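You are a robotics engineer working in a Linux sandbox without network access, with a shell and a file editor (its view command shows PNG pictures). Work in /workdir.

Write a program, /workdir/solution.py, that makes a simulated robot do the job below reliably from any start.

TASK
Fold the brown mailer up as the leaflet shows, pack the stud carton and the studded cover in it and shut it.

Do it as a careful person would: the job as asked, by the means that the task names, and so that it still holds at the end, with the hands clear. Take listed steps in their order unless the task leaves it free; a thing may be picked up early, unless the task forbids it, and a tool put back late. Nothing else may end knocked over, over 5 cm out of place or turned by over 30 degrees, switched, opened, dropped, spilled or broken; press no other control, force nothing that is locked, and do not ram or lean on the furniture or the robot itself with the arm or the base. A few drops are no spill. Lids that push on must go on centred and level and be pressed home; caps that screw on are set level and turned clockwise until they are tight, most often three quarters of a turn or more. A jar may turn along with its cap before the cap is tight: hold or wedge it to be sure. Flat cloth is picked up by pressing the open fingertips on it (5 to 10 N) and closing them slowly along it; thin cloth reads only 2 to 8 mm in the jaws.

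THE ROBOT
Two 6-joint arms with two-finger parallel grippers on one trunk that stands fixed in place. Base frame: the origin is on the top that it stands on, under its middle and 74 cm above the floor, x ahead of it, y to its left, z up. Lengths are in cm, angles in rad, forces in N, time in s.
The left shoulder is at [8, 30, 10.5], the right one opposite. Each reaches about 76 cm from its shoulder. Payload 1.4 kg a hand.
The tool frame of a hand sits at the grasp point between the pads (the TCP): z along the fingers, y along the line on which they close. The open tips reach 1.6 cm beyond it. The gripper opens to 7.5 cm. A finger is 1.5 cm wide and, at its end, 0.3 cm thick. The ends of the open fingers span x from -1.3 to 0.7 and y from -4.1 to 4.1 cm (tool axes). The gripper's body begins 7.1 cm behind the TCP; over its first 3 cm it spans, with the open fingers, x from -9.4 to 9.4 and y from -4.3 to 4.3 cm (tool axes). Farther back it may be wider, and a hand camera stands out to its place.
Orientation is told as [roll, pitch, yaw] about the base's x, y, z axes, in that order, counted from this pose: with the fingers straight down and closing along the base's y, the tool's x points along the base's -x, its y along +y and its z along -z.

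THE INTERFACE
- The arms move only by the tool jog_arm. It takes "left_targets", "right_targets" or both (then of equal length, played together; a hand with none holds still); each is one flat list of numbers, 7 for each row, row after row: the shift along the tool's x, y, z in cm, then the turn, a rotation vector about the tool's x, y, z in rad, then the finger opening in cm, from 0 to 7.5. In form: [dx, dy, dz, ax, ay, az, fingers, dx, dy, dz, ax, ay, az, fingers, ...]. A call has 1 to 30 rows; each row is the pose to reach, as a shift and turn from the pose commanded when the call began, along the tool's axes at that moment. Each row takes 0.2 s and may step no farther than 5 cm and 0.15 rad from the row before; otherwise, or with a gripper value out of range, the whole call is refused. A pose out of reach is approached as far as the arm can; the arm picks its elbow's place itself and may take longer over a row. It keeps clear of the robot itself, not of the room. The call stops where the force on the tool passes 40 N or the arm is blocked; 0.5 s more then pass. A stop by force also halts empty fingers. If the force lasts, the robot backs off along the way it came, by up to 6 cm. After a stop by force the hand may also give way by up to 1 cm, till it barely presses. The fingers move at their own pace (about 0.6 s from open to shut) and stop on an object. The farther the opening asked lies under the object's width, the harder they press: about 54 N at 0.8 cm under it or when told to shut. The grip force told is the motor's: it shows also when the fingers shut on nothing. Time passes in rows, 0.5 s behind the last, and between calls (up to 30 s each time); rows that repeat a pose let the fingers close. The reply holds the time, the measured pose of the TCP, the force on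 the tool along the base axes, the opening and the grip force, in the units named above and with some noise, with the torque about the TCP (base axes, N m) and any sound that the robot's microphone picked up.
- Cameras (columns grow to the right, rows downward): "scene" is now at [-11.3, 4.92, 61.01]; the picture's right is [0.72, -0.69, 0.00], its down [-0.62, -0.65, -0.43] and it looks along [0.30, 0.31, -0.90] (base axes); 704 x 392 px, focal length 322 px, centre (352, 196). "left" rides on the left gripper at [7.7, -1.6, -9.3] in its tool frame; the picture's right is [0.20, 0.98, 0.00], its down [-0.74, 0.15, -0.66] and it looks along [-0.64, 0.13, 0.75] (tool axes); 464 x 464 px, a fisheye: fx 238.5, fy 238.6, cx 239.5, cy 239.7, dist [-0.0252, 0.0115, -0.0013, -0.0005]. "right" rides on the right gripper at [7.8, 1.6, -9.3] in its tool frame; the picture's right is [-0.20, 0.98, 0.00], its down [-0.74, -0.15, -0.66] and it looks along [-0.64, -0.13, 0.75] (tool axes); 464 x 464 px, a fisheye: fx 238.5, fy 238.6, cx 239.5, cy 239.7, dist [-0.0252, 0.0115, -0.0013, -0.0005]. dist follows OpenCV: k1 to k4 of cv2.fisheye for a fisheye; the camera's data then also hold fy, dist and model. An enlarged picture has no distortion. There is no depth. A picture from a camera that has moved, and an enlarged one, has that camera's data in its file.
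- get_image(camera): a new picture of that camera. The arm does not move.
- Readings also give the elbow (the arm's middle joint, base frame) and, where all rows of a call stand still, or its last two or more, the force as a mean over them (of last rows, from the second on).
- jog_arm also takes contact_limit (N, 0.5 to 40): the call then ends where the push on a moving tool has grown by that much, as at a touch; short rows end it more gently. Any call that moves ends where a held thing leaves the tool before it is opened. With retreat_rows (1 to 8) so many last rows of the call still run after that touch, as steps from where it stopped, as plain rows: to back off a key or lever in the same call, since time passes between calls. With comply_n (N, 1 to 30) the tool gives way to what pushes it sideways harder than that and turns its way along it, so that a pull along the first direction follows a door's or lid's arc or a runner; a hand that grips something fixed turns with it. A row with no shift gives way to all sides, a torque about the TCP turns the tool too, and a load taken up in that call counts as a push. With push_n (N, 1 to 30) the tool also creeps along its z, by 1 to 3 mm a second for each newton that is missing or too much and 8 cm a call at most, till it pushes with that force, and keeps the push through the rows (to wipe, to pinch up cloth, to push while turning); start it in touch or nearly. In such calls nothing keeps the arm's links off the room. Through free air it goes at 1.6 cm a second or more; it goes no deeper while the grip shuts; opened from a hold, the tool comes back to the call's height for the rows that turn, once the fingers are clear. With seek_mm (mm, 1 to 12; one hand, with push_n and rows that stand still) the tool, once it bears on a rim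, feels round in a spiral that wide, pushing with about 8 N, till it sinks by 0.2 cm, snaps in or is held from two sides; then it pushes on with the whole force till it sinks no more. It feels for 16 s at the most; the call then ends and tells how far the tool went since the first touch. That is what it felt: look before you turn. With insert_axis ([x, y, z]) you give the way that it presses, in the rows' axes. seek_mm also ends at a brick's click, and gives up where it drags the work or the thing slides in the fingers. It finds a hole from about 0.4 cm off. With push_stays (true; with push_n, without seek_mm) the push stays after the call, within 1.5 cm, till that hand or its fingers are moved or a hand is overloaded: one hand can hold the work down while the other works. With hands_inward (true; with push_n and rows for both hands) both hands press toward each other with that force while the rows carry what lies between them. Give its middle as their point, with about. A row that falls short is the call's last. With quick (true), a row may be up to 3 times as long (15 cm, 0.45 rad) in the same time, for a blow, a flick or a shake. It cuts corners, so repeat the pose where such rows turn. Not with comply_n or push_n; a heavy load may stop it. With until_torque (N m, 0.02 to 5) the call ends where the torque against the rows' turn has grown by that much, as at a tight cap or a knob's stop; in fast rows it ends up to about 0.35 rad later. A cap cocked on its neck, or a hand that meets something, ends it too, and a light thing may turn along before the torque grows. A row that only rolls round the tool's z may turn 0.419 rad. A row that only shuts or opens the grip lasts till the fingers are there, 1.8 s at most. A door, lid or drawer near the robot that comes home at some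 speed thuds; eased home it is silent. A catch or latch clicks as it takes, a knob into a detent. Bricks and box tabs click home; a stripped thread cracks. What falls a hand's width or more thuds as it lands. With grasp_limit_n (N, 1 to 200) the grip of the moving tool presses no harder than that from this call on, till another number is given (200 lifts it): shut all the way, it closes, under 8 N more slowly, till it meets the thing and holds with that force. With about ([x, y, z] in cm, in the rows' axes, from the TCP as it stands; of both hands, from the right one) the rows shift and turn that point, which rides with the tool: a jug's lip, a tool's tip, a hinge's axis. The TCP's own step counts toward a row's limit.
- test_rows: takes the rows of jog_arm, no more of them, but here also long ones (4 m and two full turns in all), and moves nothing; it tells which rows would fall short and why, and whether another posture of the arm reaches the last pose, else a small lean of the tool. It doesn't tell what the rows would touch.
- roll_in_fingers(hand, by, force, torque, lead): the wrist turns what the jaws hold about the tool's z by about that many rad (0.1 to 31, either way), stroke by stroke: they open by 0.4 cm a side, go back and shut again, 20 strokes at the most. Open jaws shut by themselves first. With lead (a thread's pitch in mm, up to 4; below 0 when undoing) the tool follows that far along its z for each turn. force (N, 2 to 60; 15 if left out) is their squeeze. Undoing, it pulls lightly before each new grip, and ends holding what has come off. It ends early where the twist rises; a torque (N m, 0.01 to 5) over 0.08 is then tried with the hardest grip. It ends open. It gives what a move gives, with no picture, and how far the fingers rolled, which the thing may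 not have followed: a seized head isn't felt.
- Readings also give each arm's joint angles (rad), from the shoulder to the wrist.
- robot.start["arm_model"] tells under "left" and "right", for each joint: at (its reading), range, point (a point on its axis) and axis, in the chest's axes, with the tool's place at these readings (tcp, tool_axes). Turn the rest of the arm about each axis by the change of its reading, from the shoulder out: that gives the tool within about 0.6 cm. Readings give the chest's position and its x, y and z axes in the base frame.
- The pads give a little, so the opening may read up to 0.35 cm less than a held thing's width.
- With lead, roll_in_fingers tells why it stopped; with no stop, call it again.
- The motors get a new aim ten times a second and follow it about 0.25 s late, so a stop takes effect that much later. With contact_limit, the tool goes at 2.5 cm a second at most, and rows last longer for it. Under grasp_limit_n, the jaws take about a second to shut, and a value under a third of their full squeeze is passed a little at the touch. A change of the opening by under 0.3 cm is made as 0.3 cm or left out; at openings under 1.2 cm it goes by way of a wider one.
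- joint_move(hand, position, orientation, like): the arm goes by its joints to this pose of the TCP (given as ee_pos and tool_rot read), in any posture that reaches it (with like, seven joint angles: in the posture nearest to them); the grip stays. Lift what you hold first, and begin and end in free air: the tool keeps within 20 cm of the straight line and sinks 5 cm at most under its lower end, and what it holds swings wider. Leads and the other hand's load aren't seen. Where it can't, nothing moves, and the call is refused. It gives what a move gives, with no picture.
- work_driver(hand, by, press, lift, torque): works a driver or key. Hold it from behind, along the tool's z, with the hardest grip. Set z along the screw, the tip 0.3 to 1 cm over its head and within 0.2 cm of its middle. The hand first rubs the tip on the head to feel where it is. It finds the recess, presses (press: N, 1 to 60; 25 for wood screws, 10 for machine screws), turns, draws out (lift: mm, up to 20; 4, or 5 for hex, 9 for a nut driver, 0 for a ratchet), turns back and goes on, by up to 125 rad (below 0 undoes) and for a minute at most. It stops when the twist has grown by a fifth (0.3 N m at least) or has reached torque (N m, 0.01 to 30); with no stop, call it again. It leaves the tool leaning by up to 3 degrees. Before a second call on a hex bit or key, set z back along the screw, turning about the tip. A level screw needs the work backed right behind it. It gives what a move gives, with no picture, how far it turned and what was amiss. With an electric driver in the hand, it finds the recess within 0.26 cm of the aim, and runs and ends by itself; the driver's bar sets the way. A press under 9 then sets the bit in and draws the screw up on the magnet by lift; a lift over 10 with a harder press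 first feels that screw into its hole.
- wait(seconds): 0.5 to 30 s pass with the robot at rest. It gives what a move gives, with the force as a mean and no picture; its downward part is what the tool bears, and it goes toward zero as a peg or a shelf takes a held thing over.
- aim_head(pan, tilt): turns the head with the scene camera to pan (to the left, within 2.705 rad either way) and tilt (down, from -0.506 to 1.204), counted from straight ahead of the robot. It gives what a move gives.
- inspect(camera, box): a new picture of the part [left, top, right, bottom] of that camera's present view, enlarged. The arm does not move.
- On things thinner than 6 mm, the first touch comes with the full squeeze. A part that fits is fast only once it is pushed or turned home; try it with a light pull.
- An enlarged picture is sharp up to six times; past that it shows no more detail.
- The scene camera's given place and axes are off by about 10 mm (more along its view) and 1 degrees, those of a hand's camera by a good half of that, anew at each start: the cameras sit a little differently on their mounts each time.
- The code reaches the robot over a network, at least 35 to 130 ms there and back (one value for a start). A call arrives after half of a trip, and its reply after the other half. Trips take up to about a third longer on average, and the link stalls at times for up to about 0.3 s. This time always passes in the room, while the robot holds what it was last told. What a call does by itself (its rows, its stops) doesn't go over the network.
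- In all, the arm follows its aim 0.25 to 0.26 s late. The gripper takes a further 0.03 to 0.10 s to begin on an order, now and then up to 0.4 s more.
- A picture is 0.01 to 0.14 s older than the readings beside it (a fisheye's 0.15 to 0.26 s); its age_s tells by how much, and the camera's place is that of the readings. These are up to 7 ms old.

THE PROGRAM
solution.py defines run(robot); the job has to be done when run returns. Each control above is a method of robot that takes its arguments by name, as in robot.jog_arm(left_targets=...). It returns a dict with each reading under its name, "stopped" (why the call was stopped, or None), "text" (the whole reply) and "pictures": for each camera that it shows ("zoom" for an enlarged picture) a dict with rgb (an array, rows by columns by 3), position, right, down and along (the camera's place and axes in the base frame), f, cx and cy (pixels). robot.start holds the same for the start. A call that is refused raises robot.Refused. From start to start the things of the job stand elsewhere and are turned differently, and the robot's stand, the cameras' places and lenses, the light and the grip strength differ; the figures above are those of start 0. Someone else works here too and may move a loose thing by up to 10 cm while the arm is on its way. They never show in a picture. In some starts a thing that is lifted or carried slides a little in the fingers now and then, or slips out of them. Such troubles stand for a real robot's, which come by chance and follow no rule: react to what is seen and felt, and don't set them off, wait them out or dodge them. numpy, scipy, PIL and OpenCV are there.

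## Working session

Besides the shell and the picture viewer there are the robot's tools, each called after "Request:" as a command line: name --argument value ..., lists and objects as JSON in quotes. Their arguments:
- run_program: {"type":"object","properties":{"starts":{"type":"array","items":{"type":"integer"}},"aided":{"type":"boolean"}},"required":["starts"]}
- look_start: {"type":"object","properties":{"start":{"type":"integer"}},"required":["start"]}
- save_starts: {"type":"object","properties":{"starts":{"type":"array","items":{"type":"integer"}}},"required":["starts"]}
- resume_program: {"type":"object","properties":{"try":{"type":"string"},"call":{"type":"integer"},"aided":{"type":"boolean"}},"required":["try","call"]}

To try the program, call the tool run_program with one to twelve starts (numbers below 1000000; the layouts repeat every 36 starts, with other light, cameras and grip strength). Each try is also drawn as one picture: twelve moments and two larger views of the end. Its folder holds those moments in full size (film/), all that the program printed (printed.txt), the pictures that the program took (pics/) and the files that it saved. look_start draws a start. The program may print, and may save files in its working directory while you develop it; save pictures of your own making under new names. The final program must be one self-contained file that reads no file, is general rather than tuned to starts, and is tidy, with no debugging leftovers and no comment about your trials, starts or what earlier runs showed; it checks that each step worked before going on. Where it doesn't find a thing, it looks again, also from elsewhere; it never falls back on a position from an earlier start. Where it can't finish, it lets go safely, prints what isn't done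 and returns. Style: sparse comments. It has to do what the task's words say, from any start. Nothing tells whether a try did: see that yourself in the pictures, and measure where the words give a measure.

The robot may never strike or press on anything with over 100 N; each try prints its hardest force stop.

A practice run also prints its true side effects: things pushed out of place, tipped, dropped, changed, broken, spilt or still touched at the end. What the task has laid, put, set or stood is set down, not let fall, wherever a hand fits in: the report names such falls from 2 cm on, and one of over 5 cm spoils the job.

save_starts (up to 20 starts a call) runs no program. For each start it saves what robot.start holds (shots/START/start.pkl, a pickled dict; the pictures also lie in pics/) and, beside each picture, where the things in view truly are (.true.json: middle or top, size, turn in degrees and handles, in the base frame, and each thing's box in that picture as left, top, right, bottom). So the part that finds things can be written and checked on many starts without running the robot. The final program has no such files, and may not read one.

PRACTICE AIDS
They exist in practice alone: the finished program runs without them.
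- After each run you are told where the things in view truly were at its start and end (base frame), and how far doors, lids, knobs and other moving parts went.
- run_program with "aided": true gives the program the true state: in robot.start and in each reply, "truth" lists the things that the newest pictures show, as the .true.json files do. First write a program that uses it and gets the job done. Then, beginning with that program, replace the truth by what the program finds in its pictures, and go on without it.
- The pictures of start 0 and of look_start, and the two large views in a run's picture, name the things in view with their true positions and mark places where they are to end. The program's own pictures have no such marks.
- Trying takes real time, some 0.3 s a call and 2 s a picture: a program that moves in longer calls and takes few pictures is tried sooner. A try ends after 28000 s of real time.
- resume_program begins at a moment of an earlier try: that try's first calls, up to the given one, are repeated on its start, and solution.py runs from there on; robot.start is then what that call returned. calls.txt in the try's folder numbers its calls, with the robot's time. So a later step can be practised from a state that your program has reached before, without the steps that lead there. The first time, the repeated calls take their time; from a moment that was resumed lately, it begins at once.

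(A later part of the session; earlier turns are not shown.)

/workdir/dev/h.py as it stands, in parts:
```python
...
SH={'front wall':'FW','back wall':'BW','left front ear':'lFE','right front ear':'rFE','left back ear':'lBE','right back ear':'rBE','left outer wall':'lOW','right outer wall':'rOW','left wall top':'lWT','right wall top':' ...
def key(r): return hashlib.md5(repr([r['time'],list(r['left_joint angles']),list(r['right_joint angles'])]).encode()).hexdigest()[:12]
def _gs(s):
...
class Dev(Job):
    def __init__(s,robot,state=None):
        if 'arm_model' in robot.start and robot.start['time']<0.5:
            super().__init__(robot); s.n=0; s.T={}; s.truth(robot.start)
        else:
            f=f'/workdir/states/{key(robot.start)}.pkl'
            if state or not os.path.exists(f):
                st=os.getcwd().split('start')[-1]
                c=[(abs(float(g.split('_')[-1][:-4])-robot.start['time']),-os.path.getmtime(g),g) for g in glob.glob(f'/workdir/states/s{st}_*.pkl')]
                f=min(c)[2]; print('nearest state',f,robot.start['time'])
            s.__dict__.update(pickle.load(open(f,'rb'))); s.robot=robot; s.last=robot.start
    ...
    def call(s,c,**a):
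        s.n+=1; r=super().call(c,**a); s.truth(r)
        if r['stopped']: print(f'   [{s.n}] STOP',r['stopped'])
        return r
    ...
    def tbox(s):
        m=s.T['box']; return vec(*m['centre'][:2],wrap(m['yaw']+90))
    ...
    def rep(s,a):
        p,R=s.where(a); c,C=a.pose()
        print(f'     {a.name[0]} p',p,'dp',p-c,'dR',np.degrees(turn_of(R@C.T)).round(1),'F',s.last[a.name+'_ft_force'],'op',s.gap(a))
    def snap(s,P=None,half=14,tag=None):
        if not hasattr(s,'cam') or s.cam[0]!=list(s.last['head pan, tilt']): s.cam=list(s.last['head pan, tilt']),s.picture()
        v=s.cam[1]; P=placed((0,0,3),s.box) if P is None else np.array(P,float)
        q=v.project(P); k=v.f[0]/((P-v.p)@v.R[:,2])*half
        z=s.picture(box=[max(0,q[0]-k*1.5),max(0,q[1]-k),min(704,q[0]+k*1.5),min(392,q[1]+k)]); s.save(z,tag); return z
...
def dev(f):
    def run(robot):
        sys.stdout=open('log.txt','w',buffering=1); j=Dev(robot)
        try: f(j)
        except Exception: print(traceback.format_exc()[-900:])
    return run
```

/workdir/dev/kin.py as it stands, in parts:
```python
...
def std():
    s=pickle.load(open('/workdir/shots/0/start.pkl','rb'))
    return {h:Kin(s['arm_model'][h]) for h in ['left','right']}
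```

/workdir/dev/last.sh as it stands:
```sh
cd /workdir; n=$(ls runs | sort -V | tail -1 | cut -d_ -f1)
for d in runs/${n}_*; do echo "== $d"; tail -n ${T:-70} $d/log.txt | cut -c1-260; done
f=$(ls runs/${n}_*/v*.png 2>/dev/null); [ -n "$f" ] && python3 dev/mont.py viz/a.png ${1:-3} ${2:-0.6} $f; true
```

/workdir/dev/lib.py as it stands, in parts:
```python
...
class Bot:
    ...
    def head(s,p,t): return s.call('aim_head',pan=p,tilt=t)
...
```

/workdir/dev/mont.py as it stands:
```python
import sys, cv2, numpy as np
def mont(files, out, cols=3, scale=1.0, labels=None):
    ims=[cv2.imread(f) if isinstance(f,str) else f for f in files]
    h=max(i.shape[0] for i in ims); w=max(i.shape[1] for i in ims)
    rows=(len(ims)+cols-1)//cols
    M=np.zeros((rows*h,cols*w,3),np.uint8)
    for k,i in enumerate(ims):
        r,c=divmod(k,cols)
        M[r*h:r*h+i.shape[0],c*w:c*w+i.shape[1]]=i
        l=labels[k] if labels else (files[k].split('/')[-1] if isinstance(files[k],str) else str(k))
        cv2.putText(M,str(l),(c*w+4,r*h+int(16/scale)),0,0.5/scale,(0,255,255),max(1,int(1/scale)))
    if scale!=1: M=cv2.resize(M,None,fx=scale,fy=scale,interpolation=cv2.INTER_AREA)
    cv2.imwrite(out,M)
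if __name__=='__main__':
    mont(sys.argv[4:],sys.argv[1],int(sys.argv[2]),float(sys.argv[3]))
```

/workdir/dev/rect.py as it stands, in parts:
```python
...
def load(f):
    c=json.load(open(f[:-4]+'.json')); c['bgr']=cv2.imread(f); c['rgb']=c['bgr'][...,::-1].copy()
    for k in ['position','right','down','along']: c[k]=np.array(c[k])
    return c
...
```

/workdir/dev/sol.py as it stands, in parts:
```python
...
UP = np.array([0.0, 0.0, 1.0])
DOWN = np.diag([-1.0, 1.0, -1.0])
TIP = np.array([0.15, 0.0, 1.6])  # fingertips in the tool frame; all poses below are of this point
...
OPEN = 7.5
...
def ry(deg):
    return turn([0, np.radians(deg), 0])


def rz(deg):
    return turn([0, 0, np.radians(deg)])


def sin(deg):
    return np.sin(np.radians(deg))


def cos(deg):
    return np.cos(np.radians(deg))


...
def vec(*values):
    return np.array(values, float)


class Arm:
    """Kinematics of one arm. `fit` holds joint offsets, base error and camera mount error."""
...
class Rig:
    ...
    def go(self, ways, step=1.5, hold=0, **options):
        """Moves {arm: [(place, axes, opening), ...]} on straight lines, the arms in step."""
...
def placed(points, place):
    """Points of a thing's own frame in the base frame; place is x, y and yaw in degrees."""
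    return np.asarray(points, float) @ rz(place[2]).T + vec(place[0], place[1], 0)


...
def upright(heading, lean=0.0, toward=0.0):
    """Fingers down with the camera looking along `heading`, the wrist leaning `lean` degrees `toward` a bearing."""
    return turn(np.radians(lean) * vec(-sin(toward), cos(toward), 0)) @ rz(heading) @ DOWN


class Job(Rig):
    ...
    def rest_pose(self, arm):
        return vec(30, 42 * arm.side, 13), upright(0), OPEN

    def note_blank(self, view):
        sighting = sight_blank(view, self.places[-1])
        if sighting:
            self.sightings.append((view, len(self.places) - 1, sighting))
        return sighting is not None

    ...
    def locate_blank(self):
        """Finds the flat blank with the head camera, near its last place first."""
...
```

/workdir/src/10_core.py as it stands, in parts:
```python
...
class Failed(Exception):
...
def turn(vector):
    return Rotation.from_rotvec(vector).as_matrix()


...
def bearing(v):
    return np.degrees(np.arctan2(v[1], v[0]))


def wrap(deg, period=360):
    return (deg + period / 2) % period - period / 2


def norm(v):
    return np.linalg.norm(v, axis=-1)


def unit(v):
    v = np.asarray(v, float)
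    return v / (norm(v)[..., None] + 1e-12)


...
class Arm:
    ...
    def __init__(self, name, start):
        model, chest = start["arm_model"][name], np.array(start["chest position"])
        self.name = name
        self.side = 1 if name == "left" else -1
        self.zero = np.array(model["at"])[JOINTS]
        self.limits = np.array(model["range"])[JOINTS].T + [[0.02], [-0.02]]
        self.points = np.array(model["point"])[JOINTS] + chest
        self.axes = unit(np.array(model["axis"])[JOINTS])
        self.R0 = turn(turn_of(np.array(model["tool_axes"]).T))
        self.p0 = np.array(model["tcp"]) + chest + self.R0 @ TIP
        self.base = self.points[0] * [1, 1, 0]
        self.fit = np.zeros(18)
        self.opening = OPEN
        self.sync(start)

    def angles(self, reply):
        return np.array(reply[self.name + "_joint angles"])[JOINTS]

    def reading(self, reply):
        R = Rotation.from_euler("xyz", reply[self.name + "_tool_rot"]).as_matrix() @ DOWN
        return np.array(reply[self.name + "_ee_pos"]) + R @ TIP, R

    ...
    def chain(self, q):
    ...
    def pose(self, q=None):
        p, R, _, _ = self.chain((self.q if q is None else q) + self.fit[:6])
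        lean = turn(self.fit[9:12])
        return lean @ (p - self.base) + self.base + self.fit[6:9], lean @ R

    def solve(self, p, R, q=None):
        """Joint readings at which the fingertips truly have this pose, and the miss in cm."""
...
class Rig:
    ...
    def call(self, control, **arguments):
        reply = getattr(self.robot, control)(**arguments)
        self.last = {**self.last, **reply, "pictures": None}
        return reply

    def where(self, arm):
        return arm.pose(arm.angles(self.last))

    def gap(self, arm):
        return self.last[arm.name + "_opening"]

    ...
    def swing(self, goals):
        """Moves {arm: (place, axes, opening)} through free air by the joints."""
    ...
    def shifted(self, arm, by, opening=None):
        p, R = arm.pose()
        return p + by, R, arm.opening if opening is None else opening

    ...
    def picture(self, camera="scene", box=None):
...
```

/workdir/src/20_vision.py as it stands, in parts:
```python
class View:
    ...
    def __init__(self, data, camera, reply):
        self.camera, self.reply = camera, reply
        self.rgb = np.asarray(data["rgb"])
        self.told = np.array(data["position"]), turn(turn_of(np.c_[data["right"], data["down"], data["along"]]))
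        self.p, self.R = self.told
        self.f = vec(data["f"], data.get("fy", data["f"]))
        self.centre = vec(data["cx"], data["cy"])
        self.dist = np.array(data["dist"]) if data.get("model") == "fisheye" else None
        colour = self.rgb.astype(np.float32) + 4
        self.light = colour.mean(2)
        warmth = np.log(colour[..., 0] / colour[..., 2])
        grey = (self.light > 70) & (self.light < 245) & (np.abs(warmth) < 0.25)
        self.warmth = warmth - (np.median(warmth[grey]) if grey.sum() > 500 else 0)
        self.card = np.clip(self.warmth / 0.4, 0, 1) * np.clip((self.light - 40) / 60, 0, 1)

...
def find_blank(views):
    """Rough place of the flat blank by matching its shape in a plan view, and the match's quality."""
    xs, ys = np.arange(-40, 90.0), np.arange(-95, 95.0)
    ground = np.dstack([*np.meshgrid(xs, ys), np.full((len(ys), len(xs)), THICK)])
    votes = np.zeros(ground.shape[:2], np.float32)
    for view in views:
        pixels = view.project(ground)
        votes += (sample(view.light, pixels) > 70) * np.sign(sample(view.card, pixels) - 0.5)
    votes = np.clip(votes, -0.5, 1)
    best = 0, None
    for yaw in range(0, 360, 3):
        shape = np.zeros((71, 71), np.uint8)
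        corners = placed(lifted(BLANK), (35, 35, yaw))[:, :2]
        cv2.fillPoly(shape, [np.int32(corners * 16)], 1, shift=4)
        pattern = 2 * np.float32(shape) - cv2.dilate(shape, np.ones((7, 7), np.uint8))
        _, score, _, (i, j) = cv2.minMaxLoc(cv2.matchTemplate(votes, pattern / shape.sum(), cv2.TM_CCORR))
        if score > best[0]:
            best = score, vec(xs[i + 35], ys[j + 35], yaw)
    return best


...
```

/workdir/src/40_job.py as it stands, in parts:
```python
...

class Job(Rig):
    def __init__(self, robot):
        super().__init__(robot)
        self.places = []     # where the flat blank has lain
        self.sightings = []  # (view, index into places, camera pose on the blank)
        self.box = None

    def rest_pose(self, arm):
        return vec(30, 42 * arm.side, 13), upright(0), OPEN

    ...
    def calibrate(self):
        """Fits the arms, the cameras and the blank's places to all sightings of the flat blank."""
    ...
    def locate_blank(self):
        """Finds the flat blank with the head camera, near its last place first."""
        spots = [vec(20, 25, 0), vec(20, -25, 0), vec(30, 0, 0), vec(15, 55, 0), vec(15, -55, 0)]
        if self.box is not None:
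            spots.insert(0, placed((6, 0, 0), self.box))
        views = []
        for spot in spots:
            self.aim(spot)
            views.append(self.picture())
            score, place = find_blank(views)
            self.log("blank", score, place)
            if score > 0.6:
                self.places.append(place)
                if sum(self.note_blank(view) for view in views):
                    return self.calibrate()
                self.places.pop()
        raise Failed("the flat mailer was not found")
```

Request:
run_program --starts '[0]' --aided true

```text
start 0: the program ran to its end; ended at 3 s after 3 calls; force stops 0; side effects: none; picture: runs/018_start0/film.png
truly, at the start (base frame, cm): brown mailer middle [20.1, 1.5, 0.2], turned 77.0 degrees; stud carton middle [19.0, 47.0, 1.0], turned 67.0 degrees; brown mailer inside top [19.7, 1.6, 0.3], turned 77.0 degrees; studded cover middle [1.9, 53.4, 0.9], turned -77.0 degrees; brown mailer right inner wall middle [24.7, 21.6, 0.2], turned to 0.0 degrees (shut 90.0, open 0.0); brown mailer right front ear middle [31.9, 12.4, 0.2], turned to -0.0 degrees (shut 90.0, open 0.0); brown mailer right wall top middle [24.0, 18.4, 0.2], turned to 0.0 degrees (shut 90.0, open 0.0); brown mailer left front ear middle [26.0, -13.4, 0.2], turned to -0.0 degrees (shut 90.0, open 0.0); brown mailer right outer wall middle [23.2, 15.1, 0.2], turned to 0.0 degrees (shut 90.0, open 0.0); brown mailer left inner wall middle [15.5, -18.6, 0.2], turned to 0.0 degrees (shut 90.0, open 0.0); brown mailer left wall top middle [16.2, -15.3, 0.2], turned to 0.0 degrees (shut 90.0, open 0.0); brown mailer right back ear middle [14.2, 16.5, 0.2], turned to 0.0 degrees (shut 90.0, open 0.0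); brown mailer left outer wall middle [17.0, -12.0, 0.2], turned to 0.0 degrees (shut 90.0, open 0.0); brown mailer front wall middle [29.0, -0.5, 0.2], turned to 0.0 degrees (shut 90.0, open 0.0); brown mailer right lid wing middle [4.9, 17.3, 0.2], turned to 0.0 degrees (shut 90.0, open 0.0); brown mailer left back ear middle [8.3, -9.3, 0.2], turned to 0.0 degrees (shut 90.0, open 0.0)
truly, at the end (base frame, cm): brown mailer middle [20.1, 1.5, 0.2], turned 77.0 degrees; stud carton middle [19.0, 47.0, 1.0], turned 67.0 degrees; brown mailer inside top [19.7, 1.6, 0.3], turned 77.0 degrees; studded cover middle [1.9, 53.4, 0.9], turned -77.0 degrees; brown mailer right inner wall middle [24.7, 21.6, 0.2], turned to 0.0 degrees (shut 90.0, open 0.0); brown mailer right wall top middle [24.0, 18.4, 0.2], turned to 0.0 degrees (shut 90.0, open 0.0); brown mailer left inner wall middle [15.5, -18.6, 0.2], turned to 0.0 degrees (shut 90.0, open 0.0); brown mailer right outer wall middle [23.2, 15.1, 0.2], turned to 0.0 degrees (shut 90.0, open 0.0); brown mailer left front ear middle [26.0, -13.4, 0.2], turned to -0.0 degrees (shut 90.0, open 0.0); brown mailer right front ear middle [31.9, 12.4, 0.2], turned to -0.0 degrees (shut 90.0, open 0.0); brown mailer left wall top middle [16.2, -15.3, 0.2], turned to 0.0 degrees (shut 90.0, open 0.0); brown mailer right back ear middle [14.2, 16.5, 0.2], turned to 0.0 degrees (shut 90.0, open 0.0); brown mailer left outer wall middle [17.0, -12.0, 0.2], turned to 0.0 degrees (shut 90.0, open 0.0); brown mailer right lid wing middle [4.9, 17.3, 0.2], turned to 0.0 degrees (shut 90.0, open 0.0); brown mailer left back ear middle [8.3, -9.3, 0.2], turned to 0.0 degrees (shut 90.0, open 0.0); brown mailer front wall middle [29.0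, -0.5, 0.2], turned to 0.0 degrees (shut 90.0, open 0.0)
truly, parts that move: brown mailer right inner wall turns from 90 (shut) to 0 (open) degrees: 0 at the start, 0 to 0 on the way, 0 at the end; brown mailer right front ear turns from 90 (shut) to 0 (open) degrees: -0 at the start, -0 to -0 on the way, -0 at the end; brown mailer right wall top turns from 90 (shut) to 0 (open) degrees: 0 at the start, 0 to 0 on the way, 0 at the end; brown mailer left front ear turns from 90 (shut) to 0 (open) degrees: -0 at the start, -0 to -0 on the way, -0 at the end; brown mailer right outer wall turns from 90 (shut) to 0 (open) degrees: 0 at the start, 0 to 0 on the way, 0 at the end; brown mailer left inner wall turns from 90 (shut) to 0 (open) degrees: 0 at the start, 0 to 0 on the way, 0 at the end; brown mailer left wall top turns from 90 (shut) to 0 (open) degrees: 0 at the start, 0 to 0 on the way, 0 at the end; brown mailer right back ear turns from 90 (shut) to 0 (open) degrees: 0 at the start, 0 to 0 on the way, 0 at the end
```

```bash
sh /workdir/dev/last.sh
```

```text
== runs/018_start0
     l p [30.07 42.18 12.73] dp [ 0.07  0.18 -0.27] dR [ 0.2  0.4 -0. ] F [3.5, 1.2, 2.4] op 7.49
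     r p [ 30.08 -41.96  12.92] dp [ 0.08  0.04 -0.08] dR [ 0.   0.3 -0. ] F [3.8, -1.0, 1.8] op 7.49
Traceback (most recent call last):
  File "/workdir/dev/h.py", line 60, in run
    try: f(j)
         ~^^^
  File "solution.py", line 7, in run
    t=time.process_time(); j.locate_blank(); j.show(); print(j.box,j.head_fit,time.process_time()-t)
                           ~~~~~~~~~~~~~~^^
  File "/workdir/dev/sol.py", line 429, in locate_blank
    score, place = find_blank(views)
                   ~~~~~~~~~~^^^^^^^
  File "/workdir/dev/sol.py", line 330, in find_blank
    _, score, _, (i, j) = cv2.minMaxLoc(cv2.matchTemplate(votes, pattern / shape.sum(), cv2.TM_CCORR))
                                        ~~~~~~~~~~~~~~~~~^^^^^^^^^^^^^^^^^^^^^^^^^^^^^^^^^^^^^^^^^^^^
cv2.error: OpenCV(4.12.0) /io/opencv/modules/imgproc/src/templmatch.cpp:1168: error: (-215:Assertion failed) (depth == CV_8U || depth == CV_32F) && type == _templ.type() && _img.dims() <= 2 in function 'matchTemplate'
```

```bash
cd /workdir; sed -i 's|cv2.matchTemplate(votes, pattern / shape.sum(), cv2.TM_CCORR)|cv2.matchTemplate(votes, pattern / int(shape.sum()), cv2.TM_CCORR)|' src/20_vision.py
cat > dev/fake.py <<'E'
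# rough offline stand-in for the robot (own MuJoCo model), for dry runs and move design
import mujoco, pickle, copy
from h import *
from mont import mont
S0=pickle.load(open('/workdir/shots/0/start.pkl','rb'))
def f(v,s=.01): return ' '.join('%.6g'%(x*s) for x in np.ravel(v))
class Fake:
    class Refused(Exception): pass
    def __init__(s,box=(23,0,0),mu=0.5,muf=1.0,items=((19,47,67),(2,53,-77)),angles={},edge=45,low=-30,homes=None):
        s.A={h:Arm(h,S0) for h in('left','right')};mesh=[]
        def M(v,extra=''):
            mesh.append(f'<mesh name="m{len(mesh)}" vertex="{f(v)}"/>');return f'<geom type="mesh" mesh="m{len(mesh)-1}" {extra}/>'
        def B(lo,hi,extra=''): return f'<geom type="box" pos="{f((vec(*lo)+hi)/2)}" size="{f(abs(vec(*hi)-lo)/2)}" {extra}/>'
        C=lambda n:f'name="{n}" class="card"'
        R_=lambda n,x0,x1,y0,y1:B((x0,y0,0),(x1,y1,.3),C(n))
        P_=lambda n,pts:M([(x,y,z) for x,y in pts for z in(0,.3)],C(n))
        def J(n,p,ax,L,g,kids=''): return f'<body name="{n}"><joint name="{n}" pos="{f([*p,.15])}" axis="{f(ax,1)}" stiffness="{.0046*L}" damping="{.0003*L}" armature="2e-5" range="{low} 140" solreflimit="0.004 1"/>{g}{kids}</body>'
        LR=(('l',1),('r',-1))
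        def ears(t,e): return ''.join(J(c+t,(0,10.49*g),(g,0,0),5.5,P_(c+t,[(e*x,g*y) for x,y in[(12.05,10.5),(11.8,13.74),(10.46,16.24),(6.88,16.24),(6.48,15.85),(6.48,10.5)]])) for c,g in LR)
        wings=''.join(J(c+'WG',(0,9.7*g),(g,0,0),11,P_(c+'WG',[(x,g*y) for x,y in[(12.6,9.7),(12.75,10.67),(13.35,11.8),(14.25,12.7),(15.9,13.85),(17.65,14.85),(21.8,14.85),(23.62,9.7)]])) for c,g in LR)
        flap=J('FLAP',(24.26,0),(0,-1,0),18.4,P_('FLAP',[(x,g*y) for g in(1,-1) for x,y in[(24.26,9.22),(27.5,9.22),(28.6,8.93),(29.4,8.12),(29.7,7)]]))
        sides=''.join(J(c+'OW',(0,10.83*g),(g,0,0),12.3,R_(c+'OW',-6.24,6.24,10.83*g,16.94*g),J(c+'WT',(0,16.94*g),(g,0,0),11.8,R_(c+'WT',-5.9,5.9,16.94*g,17.6*g),J(c+'IW',(0,17.6*g),(g,0,0),11.8,R_(c+'IW',-5.75,5.75,17.6*g,23.5*g)))) for c,g in LR)
        body=f'<body name="box" pos="{f([box[0],box[1],0])}" euler="0 0 {box[2]}"><freejoint/>'+R_('floor',-6.15,6.15,-10.83,10.83)+J('FW',(-6.15,0),(0,1,0),21,R_('FW',-12.28,-6.15,-10.49,10.49),ears('FE',-1))+J('BW',(6.15,0),(0,-1,0),21,R_('BW',6.15,12.24,-10.49,10.49),ears('BE',1)+J('LID',(12.24,0),(0,-1,0),19.4,R_('LID',12.24,24.26,-9.7,9.7),wings+flap))+sides+'</body>'
        for n,it,sz,col in zip(('carton','cover'),items,((8.5,5,2),(7.8,5.4,1.8)),('.1 .25 .7 1','.9 .9 .9 1')):
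            body+=f'<body name="{n}" pos="{f([it[0],it[1],sz[2]/2+(it[3] if len(it)>3 else 0)])}" euler="0 0 {it[2]}"><freejoint/><geom name="{n}" type="box" size="{f(sz,.005)}" mass=".04" rgba="{col}" friction=".5"/></body>'
        act='';eq=''
        for h,a in s.A.items():
            c=h[0];T=lambda v:(np.array(v,float)-TIP)@a.R0.T+a.p0
            G=lambda n:f'name="{c}.{n}" contype="{4 if c=="l" else 8}" conaffinity="{11 if c=="l" else 7}" friction="{muf}" rgba=".15 .15 .15 1" mass=".1" condim="4"'
            bx=lambda x,y,z:T([(i,j,k) for i in x for j in y for k in z])
            cap=lambda p,q,r,n:f'<geom type="capsule" fromto="{f([p,q])}" size="{r/100}" {G(n)}/>'
            p=a.points
            g=[cap(p[0],p[1],3,'sh'),cap(p[1],p[2],3,'upper'),cap(p[2],p[3],3,'fore'),cap(p[3],p[4],3.2,'w1'),cap(p[4],p[5]+[0,0,3.5],3.2,'w2'),
               M(bx((-9.4,.7),(-4.3,4.3),(-7.6,-5.2)),G('palm'))+cap(T([-4.4,0,-10]),T([-4.4,0,-13]),3.2,'motor')+M(bx((6.2,9.4),(-1.6*a.side-2,-1.6*a.side+2),(-12,-8.3)),G('cam'))+cap(T([0,0,-11.5]),T([7,0,-11.5]),1,'stalk')]
            for i in range(6):
                body+=f'<body gravcomp="1"><joint name="{c}{i}" pos="{f(p[i])}" axis="{f(a.axes[i],1)}" damping="{[5,5,5,1.5,1.5,1][i]}" armature=".03" frictionloss="{[.35,.63,.84,.1,.16,.07][i]}" solimpfriction=".99 .999 .001"/>{g[i]}'
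                act+=f'<position joint="{c}{i}" kp="{[80,80,80,20,20,10][i]}"/>'
            for k,sg in enumerate((1,-1)):
                v=[(x,sg*y,z) for x0,z,t in((-.4,1.6,.3),(-4.6,-2.6,1.2),(-6,-5.2,1.7)) for x in(.7,x0) for y in(0,t)]
                body+=f'<body gravcomp="1"><joint name="{c}f{k}" type="slide" axis="{f(a.R0[:,1]*sg,1)}" damping="300" range="0 .0375"/>{M(T(v),G("f%d"%k))}</body>'
            act+=f'<position joint="{c}f0" kp="20000" forcerange="-100 100"/>';eq+=f'<joint joint1="{c}f0" joint2="{c}f1" solref=".004 1" solimp=".99 .999 .001"/>'
            body+='</body>'*6
        for c in 'lr':
            for n in('OW','WT','IW'): eq+=f'<joint name="e{c}{n}" joint1="{c}{n}" polycoef="1.5708 0 0 0 0" active="false" solref=".01 1"/>'
        s.m=m=mujoco.MjModel.from_xml_string(f'<mujoco><option timestep=".002" integrator="implicitfast" cone="elliptic" impratio="3"/><default><geom solref=".004 1" solimp=".95 .99 .001"/><default class="card"><geom density="150" friction="{mu}" rgba=".8 .62 .42 1"/></default></default><asset>{"".join(mesh)}</asset><worldbody>'+B((-30,-70,-3),(edge,80,0),f'name="table" friction="{mu}" rgba=".62 .62 .64 1"')+f'<geom name="trunk" type="cylinder" size=".025 .25" pos="0 0 .25" contype="2" conaffinity="0" rgba=".1 .1 .1 1"/><geom type="plane" pos="0 0 -.74" size="3 3 1" rgba=".5 .5 .5 1"/>{body}</worldbody><equality>{eq}</equality><actuator>{act}</actuator></mujoco>')
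        s.d=d=mujoco.MjData(m);s.N=[n for n in SH.values() if n!='box'];s.ix=np.array([m.joint(n).qposadr[0] for n in s.N])
        for n,v in angles.items():
            v=v if isinstance(v,tuple) else (v,v);i=m.joint(n).qposadr[0];d.qpos[i],m.qpos_spring[i]=np.radians(v)
        s.q={};s.cmd={};s.op={}
        for k,(h,a) in enumerate(s.A.items()):
            s.q[h]=a.zero.copy() if not homes else a.solve(*Job.rest_pose(None,a)[:2])[0]
            s.cmd[h]=a.chain(s.q[h])[:2];s.op[h]=7.5;i=m.joint(h[0]+'0').qposadr[0];d.qpos[i:i+6]=d.ctrl[7*k:7*k+6]=s.q[h]-a.zero;d.qpos[i+6:i+8]=d.ctrl[7*k+6]=.0375
        s.head=[0,1.1];s.hits={};s.film=[];s.every=None;s.sound='';mujoco.mj_forward(m,d);s.step(.2,d.ctrl.copy())
        s.start={**s.reply(),'arm_model':S0['arm_model'],'time':0}
    def step(s,T,ctrl):
        m,d=s.m,s.d;c0=d.ctrl.copy();n=int(round(T/.02));F=np.zeros(6)
        for i in range(n):
            d.ctrl[:]=c0+(ctrl-c0)*(i+1)/n;mujoco.mj_step(m,d,10)
            th=d.qpos[s.ix];r=m.qpos_spring[s.ix];r=np.where(th>r,np.maximum(r,.5*th),np.minimum(r,th+.384));r+=np.maximum(.6*th-r,0)*.02/3*(th>r);m.qpos_spring[s.ix]=r
            for c in 'lr':
                a=np.cumsum([d.joint(c+n).qpos[0] for n in('OW','WT','IW')])
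                if abs(10.83+np.cos(a)@[6.11,.66,5.9]-10.2)<.2 and abs(a[2]-4.71)<.15 and not d.eq_active[m.equality(f'e{c}OW').id]:
                    s.sound='click'
                    for n_ in('OW','WT','IW'): d.eq_active[m.equality(f'e{c}{n_}').id]=1
            if i%3==0:
                for k in np.nonzero((m.geom_contype[d.contact.geom]>2).any(1))[0]:
                    mujoco.mj_contactForce(m,d,int(k),F);key='/'.join(sorted((m.geom(int(g)).name for g in d.contact.geom[k]),key=lambda x:'.' not in x));s.hits[key]=max(s.hits.get(key,0),F[0])
            if s.every and round(d.time/.02)%round(s.every/.02)==0: s.film.append((d.time,d.qpos.copy()))
    def reply(s):
        d=s.d;r={'stopped':None,'text':s.sound,'time':round(d.time,2),'chest position':S0['chest position'],'head pan, tilt':s.head};s.sound=''
        for h,a in s.A.items():
            i=s.m.joint(h[0]+'0').qposadr[0];q=d.qpos[i:i+6]+a.zero;p,R=a.chain(q)[:2]
            r.update({h+'_joint angles':np.insert(q,2,0),h+'_ee_pos':p-R@TIP,h+'_tool_rot':Rotation.from_matrix(R@DOWN).as_euler('xyz'),h+'_opening':round(100*(d.qpos[i+6]+d.qpos[i+7]),2),h+'_ft_force':[0,0,0]})
        r['truth']=[{'name':n,'now':np.degrees(d.joint(n).qpos[0])} for n in s.N]
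        for n,b,o in(('box','box',-90),('stud carton','carton',0),('studded cover','cover',0)):
            R=d.body(b).xmat.reshape(3,3);r['truth'].append({'name':n,'centre':(d.body(b).xpos*100).round(1),'yaw':round(bearing(R[:,0])+o,1),'tilt':round(np.degrees(np.arccos(min(1,R[2,2]))))})
        return r
    def jog_arm(s,left_targets=None,right_targets=None,grasp_limit_n=None,**k):
        T={h:np.reshape(t,(-1,7)) for h,t in(('left',left_targets),('right',right_targets)) if t is not None};c0=dict(s.cmd)
        for h,t in T.items():
            z=np.vstack([np.zeros(7),t]);Rs=Rotation.from_rotvec(z[:,3:6])
            if norm(np.diff(z[:,:3],axis=0)).max()>5 or (Rs[:-1].inv()*Rs[1:]).magnitude().max()>.15 or len(t)>30: raise s.Refused('step')
            if grasp_limit_n: s.m.actuator_forcerange[6+7*(h=='right')]=vec(-2,2)*min(grasp_limit_n,50)
        for i in range(len(t)):
            ctrl=s.d.ctrl.copy()
            for h,t in T.items():
                a=s.A[h];p0,R0=c0[h];R=R0@turn(t[i,3:6]);p=p0+R0@(t[i,:3]-TIP)+R@TIP;s.cmd[h]=p,R
                s.q[h],_=a.solve(p,R,s.q[h]);o=7*(h=='right');ctrl[o:o+6]=s.q[h]-a.zero;ctrl[o+6]=t[i,6]/200
            s.step(.2,ctrl)
        s.step(.5,ctrl);return s.reply()
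    def wait(s,seconds): s.step(seconds,s.d.ctrl.copy());return s.reply()
    def aim_head(s,pan,tilt): s.head=[pan,tilt];return s.reply()
    def render(s,p,R,rays,d=None):
        d=d or s.d;h,w=rays.shape[:2];v=unit(rays)@R.T;g=np.zeros(h*w,np.int32);t=np.zeros(h*w);n=np.zeros(h*w*3)
        mujoco.mj_multiRay(s.m,d,np.array(p,float)/100,v.ravel(),None,1,-1,g,t,n,h*w,5.)
        n=n.reshape(-1,3);sh=.55+.3*np.abs(n@unit([-.3,.4,.85]))+.15*np.abs((n*v.reshape(-1,3)).sum(1))
        return (s.m.geom_rgba[g,:3]*sh[:,None]*255*(g>=0)[:,None]).astype(np.uint8).reshape(h,w,3),g.reshape(h,w)
    def get_image(s,camera,box=None):
        if camera=='scene':
            R=rz(np.degrees(s.head[0]))@ry(np.degrees(s.head[1]))@np.array([[0,0,1],[-1,0,0],[0,-1,0]]);p=vec(-9.5,0,61);c={'f':300.,'cx':352,'cy':196};w,h=704,392
            if box is not None:
                k=min(704/(box[2]-box[0]),704/(box[3]-box[1]));w,h=int((box[2]-box[0])*k),int((box[3]-box[1])*k);c={'f':300*k,'cx':(352-box[0])*k,'cy':(196-box[1])*k}
            u,v=np.meshgrid(np.arange(w)+.5,np.arange(h)+.5);rays=np.dstack([(u-c['cx'])/c['f'],(v-c['cy'])/c['f'],u*0+1])
        else:
            a=s.A[camera];c0=S0['pictures'][camera];p0,R0=a.reading(S0);p1,R1=a.reading(s.reply())
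            p=p1+R1@R0.T@(c0['position']-p0);R=R1@R0.T@np.c_[c0['right'],c0['down'],c0['along']];c={'f':238.,'cx':232,'cy':232,'model':'fisheye','dist':[0,0,0,0]}
            u,v=np.meshgrid(np.arange(464)-231.5,np.arange(464)-231.5);r=np.hypot(u,v);rays=np.dstack([u/r*np.sin(r/238),v/r*np.sin(r/238),np.cos(r/238)])
            s.m.geom(camera[0]+'.cam').rgba[3]=0
        c.update(rgb=s.render(p,R,rays)[0],position=p,right=R[:,0],down=R[:,1],along=R[:,2]);s.m.geom_rgba[:,3]=1
        return {'stopped':None,'text':'','pictures':{'zoom' if box is not None else camera:c}}
    def inspect(s,camera,box): return s.get_image(camera,box)
    def view(s,az=180,el=40,at=(23,0,5),half=20,size=(300,240),qpos=None):
        d=s.d
        if qpos is not None: d=mujoco.MjData(s.m);d.qpos[:]=qpos;mujoco.mj_forward(s.m,d)
        R=rz(az+180)@ry(el)@np.array([[0,0,1],[-1,0,0],[0,-1,0]]);u,v=np.meshgrid(np.arange(size[0])-size[0]/2,np.arange(size[1])-size[1]/2);F=size[0]/2/half*90
        hide=[s.m.geom(n).id for n in('trunk','l.sh','r.sh','l.upper','r.upper')];c=s.m.geom_rgba.copy();s.m.geom_rgba[s.m.geom_contype==4]=[.4,.6,.9,1];s.m.geom_rgba[s.m.geom_contype==8]=[.5,.8,.5,1];s.m.geom_rgba[hide,3]=0
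        im,g=s.render(vec(*at)-90*R[:,2],R,np.dstack([u/F,v/F,u*0+1]),d);s.m.geom_rgba[:]=c
        im[1:,1:][(g[1:,1:]!=g[:-1,1:])|(g[1:,1:]!=g[1:,:-1])]//=2;return im[...,::-1].copy()
    def strip(s,views,n=8,cols=4,t0=0,t1=1e9,out='/workdir/viz/a.png'):
        F=[x for x in s.film if t0<=x[0]<=t1];F=[F[i] for i in np.linspace(0,len(F)-1,n).astype(int)]
        mont([s.view(qpos=q,**v) for v in views for t,q in F],out,cols,1,['%.1f'%t for v in views for t,q in F])
class Dry(Dev):
    def mark(s,tag): s.show(tag)
    def snap(s,*a,**k): pass
    def save(s,*a,**k): pass
    def show(s,tag=''):
        super().show('t=%.1f '%s.last['time']+tag);h=s.robot.hits
        if h: print('        hits',' '.join(f'{k}:{v:.1f}' for k,v in h.items() if v>.02))
        h.clear()
def dry(**k):
    r=Fake(homes=True,**k);r.every=.2;j=Dry(r);j.box=j.tbox();return r,j
E
cat > /tmp/t.py <<'E'
import sys; sys.path.insert(0,'/workdir/dev')
from fake import *
t=time.time()
r,j=dry(box=(20,2,167));j.box=None
j.swing({j.left:(vec(25,15,10),upright(-60),OPEN)}); j.rep(j.left);print(time.time()-t)
j.locate_blank(); j.show(); print(j.box,j.head_fit,time.time()-t)
v=j.picture('left');print(j.note_blank(v),time.time()-t)
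mont([v.rgb[...,::-1],r.view(az=-60,half=35,size=(464,464))],'viz/a.png',2)
E
python3 /tmp/t.py
```

```text
     l p [24.99 15.    9.99] dp [-0.01 -0.   -0.01] dR [-0. -0.  0.] F [0, 0, 0] op 7.5
0.1713423728942871
[3] blank 0.7350719571113586 [ 20.   2. 168.]
[3] t=2.9  box [ 20.   2. 167.]  
[ 19.94   2.13 166.97] [-0.05  0.    0.01  0.   -0.    0.  ] 0.42225122451782227
True 0.5971846580505371
```

```bash
cd /workdir; cat >> src/40_job.py <<'E'
    def rest(self, *arms):
        self.swing({arm: self.rest_pose(arm) for arm in arms or self.arms})

    def survey(self, arm, count):
        """Looks at the flat blank with a hand camera from varied postures."""
        random, middle = np.random.default_rng(len(self.sightings)), placed((4, 0, 0), self.box)
        for _ in range(3000):
            p = middle + random.uniform([-12, -30, 7], [16, 30, 14])
            R = upright(bearing(middle - p) + random.uniform(-50, 50), random.uniform(0, 55), random.uniform(0, 360))
            eye, sight = p + R @ [7.5, 0, -11], R @ [-0.64, 0, 0.77]
            if unit(middle - eye) @ sight < cos(30) or not 15 < norm(p - arm.base) < 42:
                continue
            q, miss = arm.solve(p, R)
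            if miss > 0.05 or not 0.5 < np.abs(q - arm.q).max() < 1.8:
                continue
            swept = np.vstack([hand_hull(*arm.pose(x)) for x in np.linspace(arm.q, q, 8)])
            if swept[:, 2].min() < 4.5 or swept[:, 0].min() < 9 or norm((swept - arm.base)[:, :2]).min() < 10:
                continue
            self.swing({arm: (p, R, OPEN)})
            self.call("wait", seconds=0.5)
            self.note_blank(self.picture(arm.name))
            count -= 1
            if not count:
                break
        self.go({arm: [self.shifted(arm, 2 * UP)]})
        self.rest(arm)

    def drag(self, touches, goals):
        """Slides the blank through the goal places, pressing on it at {arm: point}."""
        own = {arm: (p - placed((0, 0, 0), self.box)) @ rz(self.box[2]) for arm, p in touches.items()}

        def at(arm, place, z):
            return placed(own[arm], place) + z * UP, upright(0), 0

        self.swing({arm: at(arm, self.box, 5) for arm in own})
        self.go({arm: [at(arm, place, -0.7) for place in [self.box, *goals]] + [at(arm, goals[-1], 5)] for arm in own})
        self.rest(*own)
        self.box = goals[-1]
        self.locate_blank()

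    def square_blank(self):
        """Brings the blank between the arms with its lid away from the robot."""
        for _ in range(9):
            swing = wrap(-self.box[2] - 100) + 100
            goal = WORK_PLACE if abs(swing) < 80 else TURNING_PLACE
            if norm(self.box[:2] - goal) < 1.2 and abs(swing) < 4:
                return
            if abs(self.box[1]) > 6 or not 19 < self.box[0] < 30:
                arm = self.left if self.box[1] > 0 else self.right
                self.drag({arm: placed((0, 0, 0), self.box)},
                          [vec(max(goal[0], self.box[0]), *self.box[1:]), vec(*goal, self.box[2])])
            else:
                swing = np.clip(swing, -80, 80)
                touches = {arm: placed((0, 10.5 * arm.side, 0), (*self.box[:2], -swing / 2)) for arm in self.arms}
                self.drag(touches, list(np.linspace(self.box, vec(*goal, self.box[2] + swing), 7)[1:]))
            self.show(f"{self.box}")
        raise Failed("the mailer could not be laid square")

E
python3 - <<'E'
s=open('/workdir/src/40_job.py').read()
s=s.replace('''class Job(Rig):''','''def hand_hull(p, R):
    corners = [(x, y * side, z) for x, y, z in [(0, 4.1, 0), (-4.8, 4.3, -4.2), (-9.5, 4.3, -6.8), (9.3, 3.6, -9.9)]
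               for side in (1, -1)]
    return p + np.array(corners) @ R.T


class Job(Rig):''').replace('''was not found")


''','''was not found")

''')
s='''WORK_PLACE, TURNING_PLACE = vec(23, 0), vec(27, 0)


'''+s
open('/workdir/src/40_job.py','w').write(s)
E
cat > solution.py <<'E'
import sys; sys.path.insert(0,'/workdir/dev')
from h import *
def main(j):
    j.rest(); j.locate_blank(); j.show(f'{j.box}')
    for a in j.arms: j.survey(a,5)
    j.calibrate(); j.mark(f'{j.box}'); print(j.left.fit,j.right.fit,j.head_fit,j.res[42:].std(),len(j.sightings),sep='\n')
    j.square_blank()
    for a in j.arms: j.survey(a,7)
    j.calibrate(); j.mark(f'{j.box}'); print(j.left.fit,j.right.fit,j.head_fit,j.res[42:].std(),len(j.sightings),sep='\n')
    j.snap(half=25)
run=dev(main)
E
cat > /tmp/t.py <<'E'
import sys; sys.path[:0]=['/workdir/dev','/workdir']
from fake import *
import solution
t=time.time()
r,j=dry(box=(20,-22,167));j.box=None
solution.main(j);print(time.time()-t)
E
python3 /tmp/t.py
```

```text
[3] blank 0.5423552989959717 [ 15. -17.  30.]
[5] blank 0.8711233139038086 [ 20. -22. 165.]
[5] t=0.9 [ 19.99 -22.   166.99] box [ 20. -22. 167.]  
[39] t=44.9 [ 19.98 -22.01 166.97] box [ 20. -22. 167.]  
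[-0.    0.   -0.    0.   -0.    0.    0.02 -0.07  0.04  0.   -0.    0.   -0.    0.01  0.   -0.    0.   -0.  ]
[ 0.   -0.    0.   -0.    0.    0.   -0.01  0.01  0.05  0.    0.    0.    0.    0.03 -0.03 -0.   -0.    0.  ]
[-0.   -0.06  0.06  0.    0.    0.  ]
0.1813098100613017
11
[44] blank 0.6560773849487305 [ 27.  -2. 174.]
[44] t=56.6 [ 26.63  -1.83 175.4 ] box [ 26.6  -1.8 175.5]  
        hits r.f0/floor:20.7 r.f1/floor:15.2
[49] blank 0.6549100279808044 [ 28.   0. 219.]
[49] t=67.1 [ 28.17  -0.28 219.58] box [  28.2   -0.2 -140.4]  
        hits l.f0/floor:18.0 l.f1/floor:8.4 r.f0/floor:14.1 r.f1/floor:12.3 l.f0/FW:0.8 l.f1/FW:1.1 r.f0/BW:0.9 r.f1/BW:1.3
[54] blank 0.5414650440216064 [ 28.   0. 264.]
[56] blank 0.5407739877700806 [ 28.   0. 264.]
[58] blank 0.54250168800354 [ 28.   0. 264.]
[60] blank 0.5421561598777771 [ 28.   0. 264.]
[62] blank 0.5421561598777771 [ 28.   0. 264.]
[64] blank 0.54250168800354 [ 28.   0. 264.]Traceback (most recent call last):
  File "/tmp/t.py", line 6, in <module>
    solution.main(j);print(time.time()-t)
    ~~~~~~~~~~~~~^^^
  File "/workdir/solution.py", line 7, in main
    j.square_blank()
    ~~~~~~~~~~~~~~^^
  File "/workdir/dev/sol.py", line 501, in square_blank
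    self.drag(touches, list(np.linspace(self.box, vec(*goal, self.box[2] + swing), 7)[1:]))
    ~~~~~~~~~^^^^^^^^^^^^^^^^^^^^^^^^^^^^^^^^^^^^^^^^^^^^^^^^^^^^^^^^^^^^^^^^^^^^^^^^^^^^^^
  File "/workdir/dev/sol.py", line 485, in drag
    self.locate_blank()
    ~~~~~~~~~~~~~~~~~^^
  File "/workdir/dev/sol.py", line 445, in locate_blank
    raise Failed("the flat mailer was not found")
sol.Failed: the flat mailer was not found
```

```bash
cd /workdir; python3 - <<'E'
s=open('src/20_vision.py').read()
s=s.replace('''    best = 0, None
''','''    best = 0, 0, None
''').replace('''            best = score, vec(xs[i + 35], ys[j + 35], yaw)
    return best''','''            visible = (votes[j:j + 71, i:i + 71][shape > 0] != 0).mean()
            best = score, score / max(visible, 0.6), vec(xs[i + 35], ys[j + 35], yaw)
    return best[1:]''')
open('src/20_vision.py','w').write(s)
s=open('src/40_job.py').read()
s=s.replace('score > 0.6','score > 0.8').replace('vec(30, 42 * arm.side, 13), upright(0), OPEN','vec(26, 46 * arm.side, 13), upright(20 * arm.side), OPEN').replace('-0.7) for','-0.3) for')
open('src/40_job.py','w').write(s)
E
python3 /tmp/t.py | grep -v hits | tail -22
```

```text
[ 0.   -0.    0.   -0.    0.    0.   -0.    0.    0.05  0.    0.    0.    0.    0.03 -0.03 -0.   -0.    0.  ]
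[-0.01 -0.06  0.06  0.    0.    0.  ]
0.16854198891197494
11
[44] blank 1.0726407170295715 [ 27.  -2. 177.]
[44] t=60.0 [ 26.91  -1.67 177.12] box [ 26.9  -1.6 177.1]  
[49] blank 1.094398299853007 [ 28.  -1. 219.]
[49] t=71.3 [ 27.62  -0.52 219.54] box [  27.6   -0.5 -140.5]  
[54] blank 0.9024417400360107 [ 28.   0. 264.]
[54] t=82.4 [ 27.53  -0.38 263.86] box [ 27.5  -0.3 -96. ]  
[59] blank 0.9612724184989929 [ 27.  -1. 306.]
[59] t=93.5 [ 27.47  -0.47 305.38] box [ 27.5  -0.4 -54.5]  
[64] blank 0.9611415863037109 [ 24.   0. 336.]
[64] t=104.2 [ 24.22  -0.27 335.79] box [ 24.2  -0.3 -24.1]  
[69] blank 0.8919539054234823 [ 24.   0. 345.]
[69] t=113.3 [ 23.55  -0.47 346.42] box [ 23.6  -0.4 -13.5]  
[74] blank 0.8746556440989177 [ 23.  -1. 351.]
[74] t=122.4 [ 23.34  -0.5  350.57] box [23.4 -0.5 -9.3]  
[79] blank 0.8811002969741821 [ 23.  -1. 354.]
[79] t=131.5 [ 23.28  -0.49 352.23] box [23.3 -0.5 -7.7]  
[84] blank 0.8811002969741821 [ 23.  -1. 354.]
[84] t=140.6 [ 23.24  -0.51 352.85] box [23.3 -0.5 -7.1]  Traceback (most recent call last):
  File "/tmp/t.py", line 6, in <module>
    solution.main(j);print(time.time()-t)
    ~~~~~~~~~~~~~^^^
  File "/workdir/solution.py", line 7, in main
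    j.square_blank()
    ~~~~~~~~~~~~~~^^
  File "/workdir/dev/sol.py", line 504, in square_blank
    raise Failed("the mailer could not be laid square")
sol.Failed: the mailer could not be laid square
```

Request:
run_program --starts '[0,8]' --aided true

```text
start 0: the program ran to its end; ended at 184 s after 82 calls; force stops 0; side effects: none; picture: runs/019_start0/film.png
truly, at the start (base frame, cm): brown mailer middle [20.1, 1.5, 0.2], turned 77.0 degrees; stud carton middle [19.0, 47.0, 1.0], turned 67.0 degrees; brown mailer inside top [19.7, 1.6, 0.3], turned 77.0 degrees; studded cover middle [1.9, 53.4, 0.9], turned -77.0 degrees; brown mailer right inner wall middle [24.7, 21.6, 0.2], turned to 0.0 degrees (shut 90.0, open 0.0); brown mailer right front ear middle [31.9, 12.4, 0.2], turned to -0.0 degrees (shut 90.0, open 0.0); brown mailer right wall top middle [24.0, 18.4, 0.2], turned to 0.0 degrees (shut 90.0, open 0.0); brown mailer left front ear middle [26.0, -13.4, 0.2], turned to -0.0 degrees (shut 90.0, open 0.0); brown mailer right outer wall middle [23.2, 15.1, 0.2], turned to 0.0 degrees (shut 90.0, open 0.0); brown mailer left inner wall middle [15.5, -18.6, 0.2], turned to 0.0 degrees (shut 90.0, open 0.0); brown mailer left wall top middle [16.2, -15.3, 0.2], turned to 0.0 degrees (shut 90.0, open 0.0); brown mailer right back ear middle [14.2, 16.5, 0.2], turned to 0.0 degrees (shut 90.0, open 0.0); brown mailer left outer wall middle [17.0, -12.0, 0.2], turned to 0.0 degrees (shut 90.0, open 0.0); brown mailer front wall middle [29.0, -0.5, 0.2], turned to 0.0 degrees (shut 90.0, open 0.0); brown mailer right lid wing middle [4.9, 17.3, 0.2], turned to 0.0 degrees (shut 90.0, open 0.0); brown mailer left back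 ear middle [8.3, -9.3, 0.2], turned to 0.0 degrees (shut 90.0, open 0.0)
truly, at the end (base frame, cm): brown mailer middle [21.7, -1.3, 0.2], turned -116.0 degrees; stud carton middle [19.0, 47.0, 1.0], turned 67.0 degrees; brown mailer inside top [22.0, -1.5, 0.3], turned -116.0 degrees; studded cover middle [1.9, 53.4, 0.9], turned -77.0 degrees; brown mailer right lid wing middle [33.1, -20.0, 0.2], turned to 0.4 degrees (shut 90.0, open 0.0); brown mailer right back ear middle [24.1, -17.2, 0.2], turned to 0.3 degrees (shut 90.0, open 0.0); brown mailer left inner wall middle [30.5, 17.3, 0.2], turned to -0.0 degrees (shut 90.0, open 0.0); brown mailer right inner wall middle [12.8, -19.9, 0.2], turned to 0.0 degrees (shut 90.0, open 0.0); brown mailer right wall top middle [14.2, -16.9, 0.2], turned to 0.0 degrees (shut 90.0, open 0.0); brown mailer left wall top middle [29.1, 14.3, 0.2], turned to 0.0 degrees (shut 90.0, open 0.0); brown mailer left front ear middle [19.2, 14.5, 0.2], turned to 0.3 degrees (shut 90.0, open 0.0); brown mailer right outer wall middle [15.7, -13.9, 0.2], turned to 0.0 degrees (shut 90.0, open 0.0); brown mailer left outer wall middle [27.6, 11.2, 0.2], turned to 0.0 degrees (shut 90.0, open 0.0); brown mailer tuck flap middle [45.9, -12.9, 0.2], turned to 0.0 degrees (shut 90.0, open 0.0); brown mailer lid middle [38.1, -9.2, 0.2], turned to 0.0 degrees (shut 90.0, open 0.0); brown mailer left back ear middle [35.5, 6.7, 0.2], turned to 0.2 degrees (shut 90.0, open 0.0)
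truly, parts that move: brown mailer right inner wall turns from 90 (shut) to 0 (open) degrees: 0 at the start, 0 to 0 on the way, 0 at the end; brown mailer right front ear turns from 90 (shut) to 0 (open) degrees: -0 at the start, -0 to 0.4 on the way, 0.4 at the end; brown mailer right wall top turns from 90 (shut) to 0 (open) degrees: 0 at the start, 0 to 0 on the way, 0 at the end; brown mailer left front ear turns from 90 (shut) to 0 (open) degrees: -0 at the start, -0 to 0.3 on the way, 0.3 at the end; brown mailer right outer wall turns from 90 (shut) to 0 (open) degrees: 0 at the start, 0 to 0.1 on the way, 0 at the end; brown mailer left inner wall turns from 90 (shut) to 0 (open) degrees: 0 at the start, 0 to 0 on the way, -0 at the end; brown mailer left wall top turns from 90 (shut) to 0 (open) degrees: 0 at the start, 0 to 0 on the way, 0 at the end; brown mailer right back ear turns from 90 (shut) to 0 (open) degrees: 0 at the start, 0 to 0.3 on the way, 0.3 at the end

start 8: the program ran to its end; ended at 176 s after 82 calls; force stops 0; side effects: none; picture: runs/019_start8/film.png
truly, at the start (base frame, cm): brown mailer middle [26.9, 20.3, 0.2], turned 83.0 degrees; stud carton middle [5.1, 57.8, 1.0], turned 126.0 degrees; brown mailer inside top [26.5, 20.4, 0.3], turned 83.0 degrees; studded cover middle [9.7, 46.7, 0.9], turned -170.0 degrees; brown mailer right front ear middle [37.5, 32.3, 0.2], turned to -0.0 degrees (shut 90.0, open 0.0); brown mailer front wall middle [36.0, 19.2, 0.2], turned to 0.0 degrees (shut 90.0, open 0.0); brown mailer right outer wall middle [28.6, 34.1, 0.2], turned to 0.0 degrees (shut 90.0, open 0.0); brown mailer right wall top middle [29.0, 37.5, 0.2], turned to 0.0 degrees (shut 90.0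, open 0.0); brown mailer right inner wall middle [29.4, 40.8, 0.2], turned to 0.0 degrees (shut 90.0, open 0.0); brown mailer right back ear middle [19.5, 34.6, 0.2], turned to 0.0 degrees (shut 90.0, open 0.0); brown mailer back wall middle [17.8, 21.4, 0.2], turned to -0.0 degrees (shut 90.0, open 0.0); brown mailer left front ear middle [34.3, 6.1, 0.2], turned to -0.0 degrees (shut 90.0, open 0.0); brown mailer left outer wall middle [25.2, 6.5, 0.2], turned to 0.0 degrees (shut 90.0, open 0.0); brown mailer left wall top middle [24.8, 3.2, 0.2], turned to 0.0 degrees (shut 90.0, open 0.0); brown mailer left back ear middle [16.3, 8.3, 0.2], turned to 0.0 degrees (shut 90.0, open 0.0); brown mailer lid middle [8.8, 22.5, 0.2], turned to -0.0 degrees (shut 90.0, open 0.0)
truly, at the end (base frame, cm): brown mailer middle [29.2, 0.3, 0.2], turned -169.0 degrees; stud carton middle [5.1, 57.8, 1.0], turned 126.0 degrees; brown mailer inside top [29.3, -0.1, 0.3], turned -169.0 degrees; studded cover middle [9.7, 46.7, 0.9], turned -170.0 degrees; brown mailer tuck flap middle [34.3, -26.1, 0.2], turned to 0.0 degrees (shut 90.0, open 0.0); brown mailer right lid wing middle [21.0, -20.0, 0.2], turned to 0.2 degrees (shut 90.0, open 0.0); brown mailer lid middle [32.7, -17.6, 0.2], turned to 0.0 degrees (shut 90.0, open 0.0); brown mailer left lid wing middle [44.4, -15.4, 0.2], turned to 0.2 degrees (shut 90.0, open 0.0); brown mailer right back ear middle [17.9, -11.1, 0.2], turned to 0.2 degrees (shut 90.0, open 0.0); brown mailer front wall middle [27.5, 9.3, 0.2], turned to 0.0 degrees (shut 90.0, open 0.0); brown mailer left front ear middle [40.5, 11.7, 0.2], turned to 0.3 degrees (shut 90.0, open 0.0); brown mailer back wall middle [31.0, -8.7, 0.2], turned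 to -0.0 degrees (shut 90.0, open 0.0); brown mailer right front ear middle [14.5, 6.7, 0.2], turned to 0.1 degrees (shut 90.0, open 0.0)
truly, parts that move: brown mailer right front ear turns from 90 (shut) to 0 (open) degrees: -0 at the start, -0 to 0.1 on the way, 0.1 at the end; brown mailer front wall turns from 90 (shut) to 0 (open) degrees: 0 at the start, 0 to 0.1 on the way, 0 at the end; brown mailer right outer wall turns from 90 (shut) to 0 (open) degrees: 0 at the start, 0 to 0 on the way, 0 at the end; brown mailer right wall top turns from 90 (shut) to 0 (open) degrees: 0 at the start, 0 to 0 on the way, 0 at the end; brown mailer right inner wall turns from 90 (shut) to 0 (open) degrees: 0 at the start, 0 to 0 on the way, 0 at the end; brown mailer right back ear turns from 90 (shut) to 0 (open) degrees: 0 at the start, 0 to 0.2 on the way, 0.2 at the end; brown mailer back wall turns from 90 (shut) to 0 (open) degrees: -0 at the start, -0 to -0 on the way, -0 at the end; brown mailer left front ear turns from 90 (shut) to 0 (open) degrees: -0 at the start, -0 to 0.3 on the way, 0.3 at the end
```

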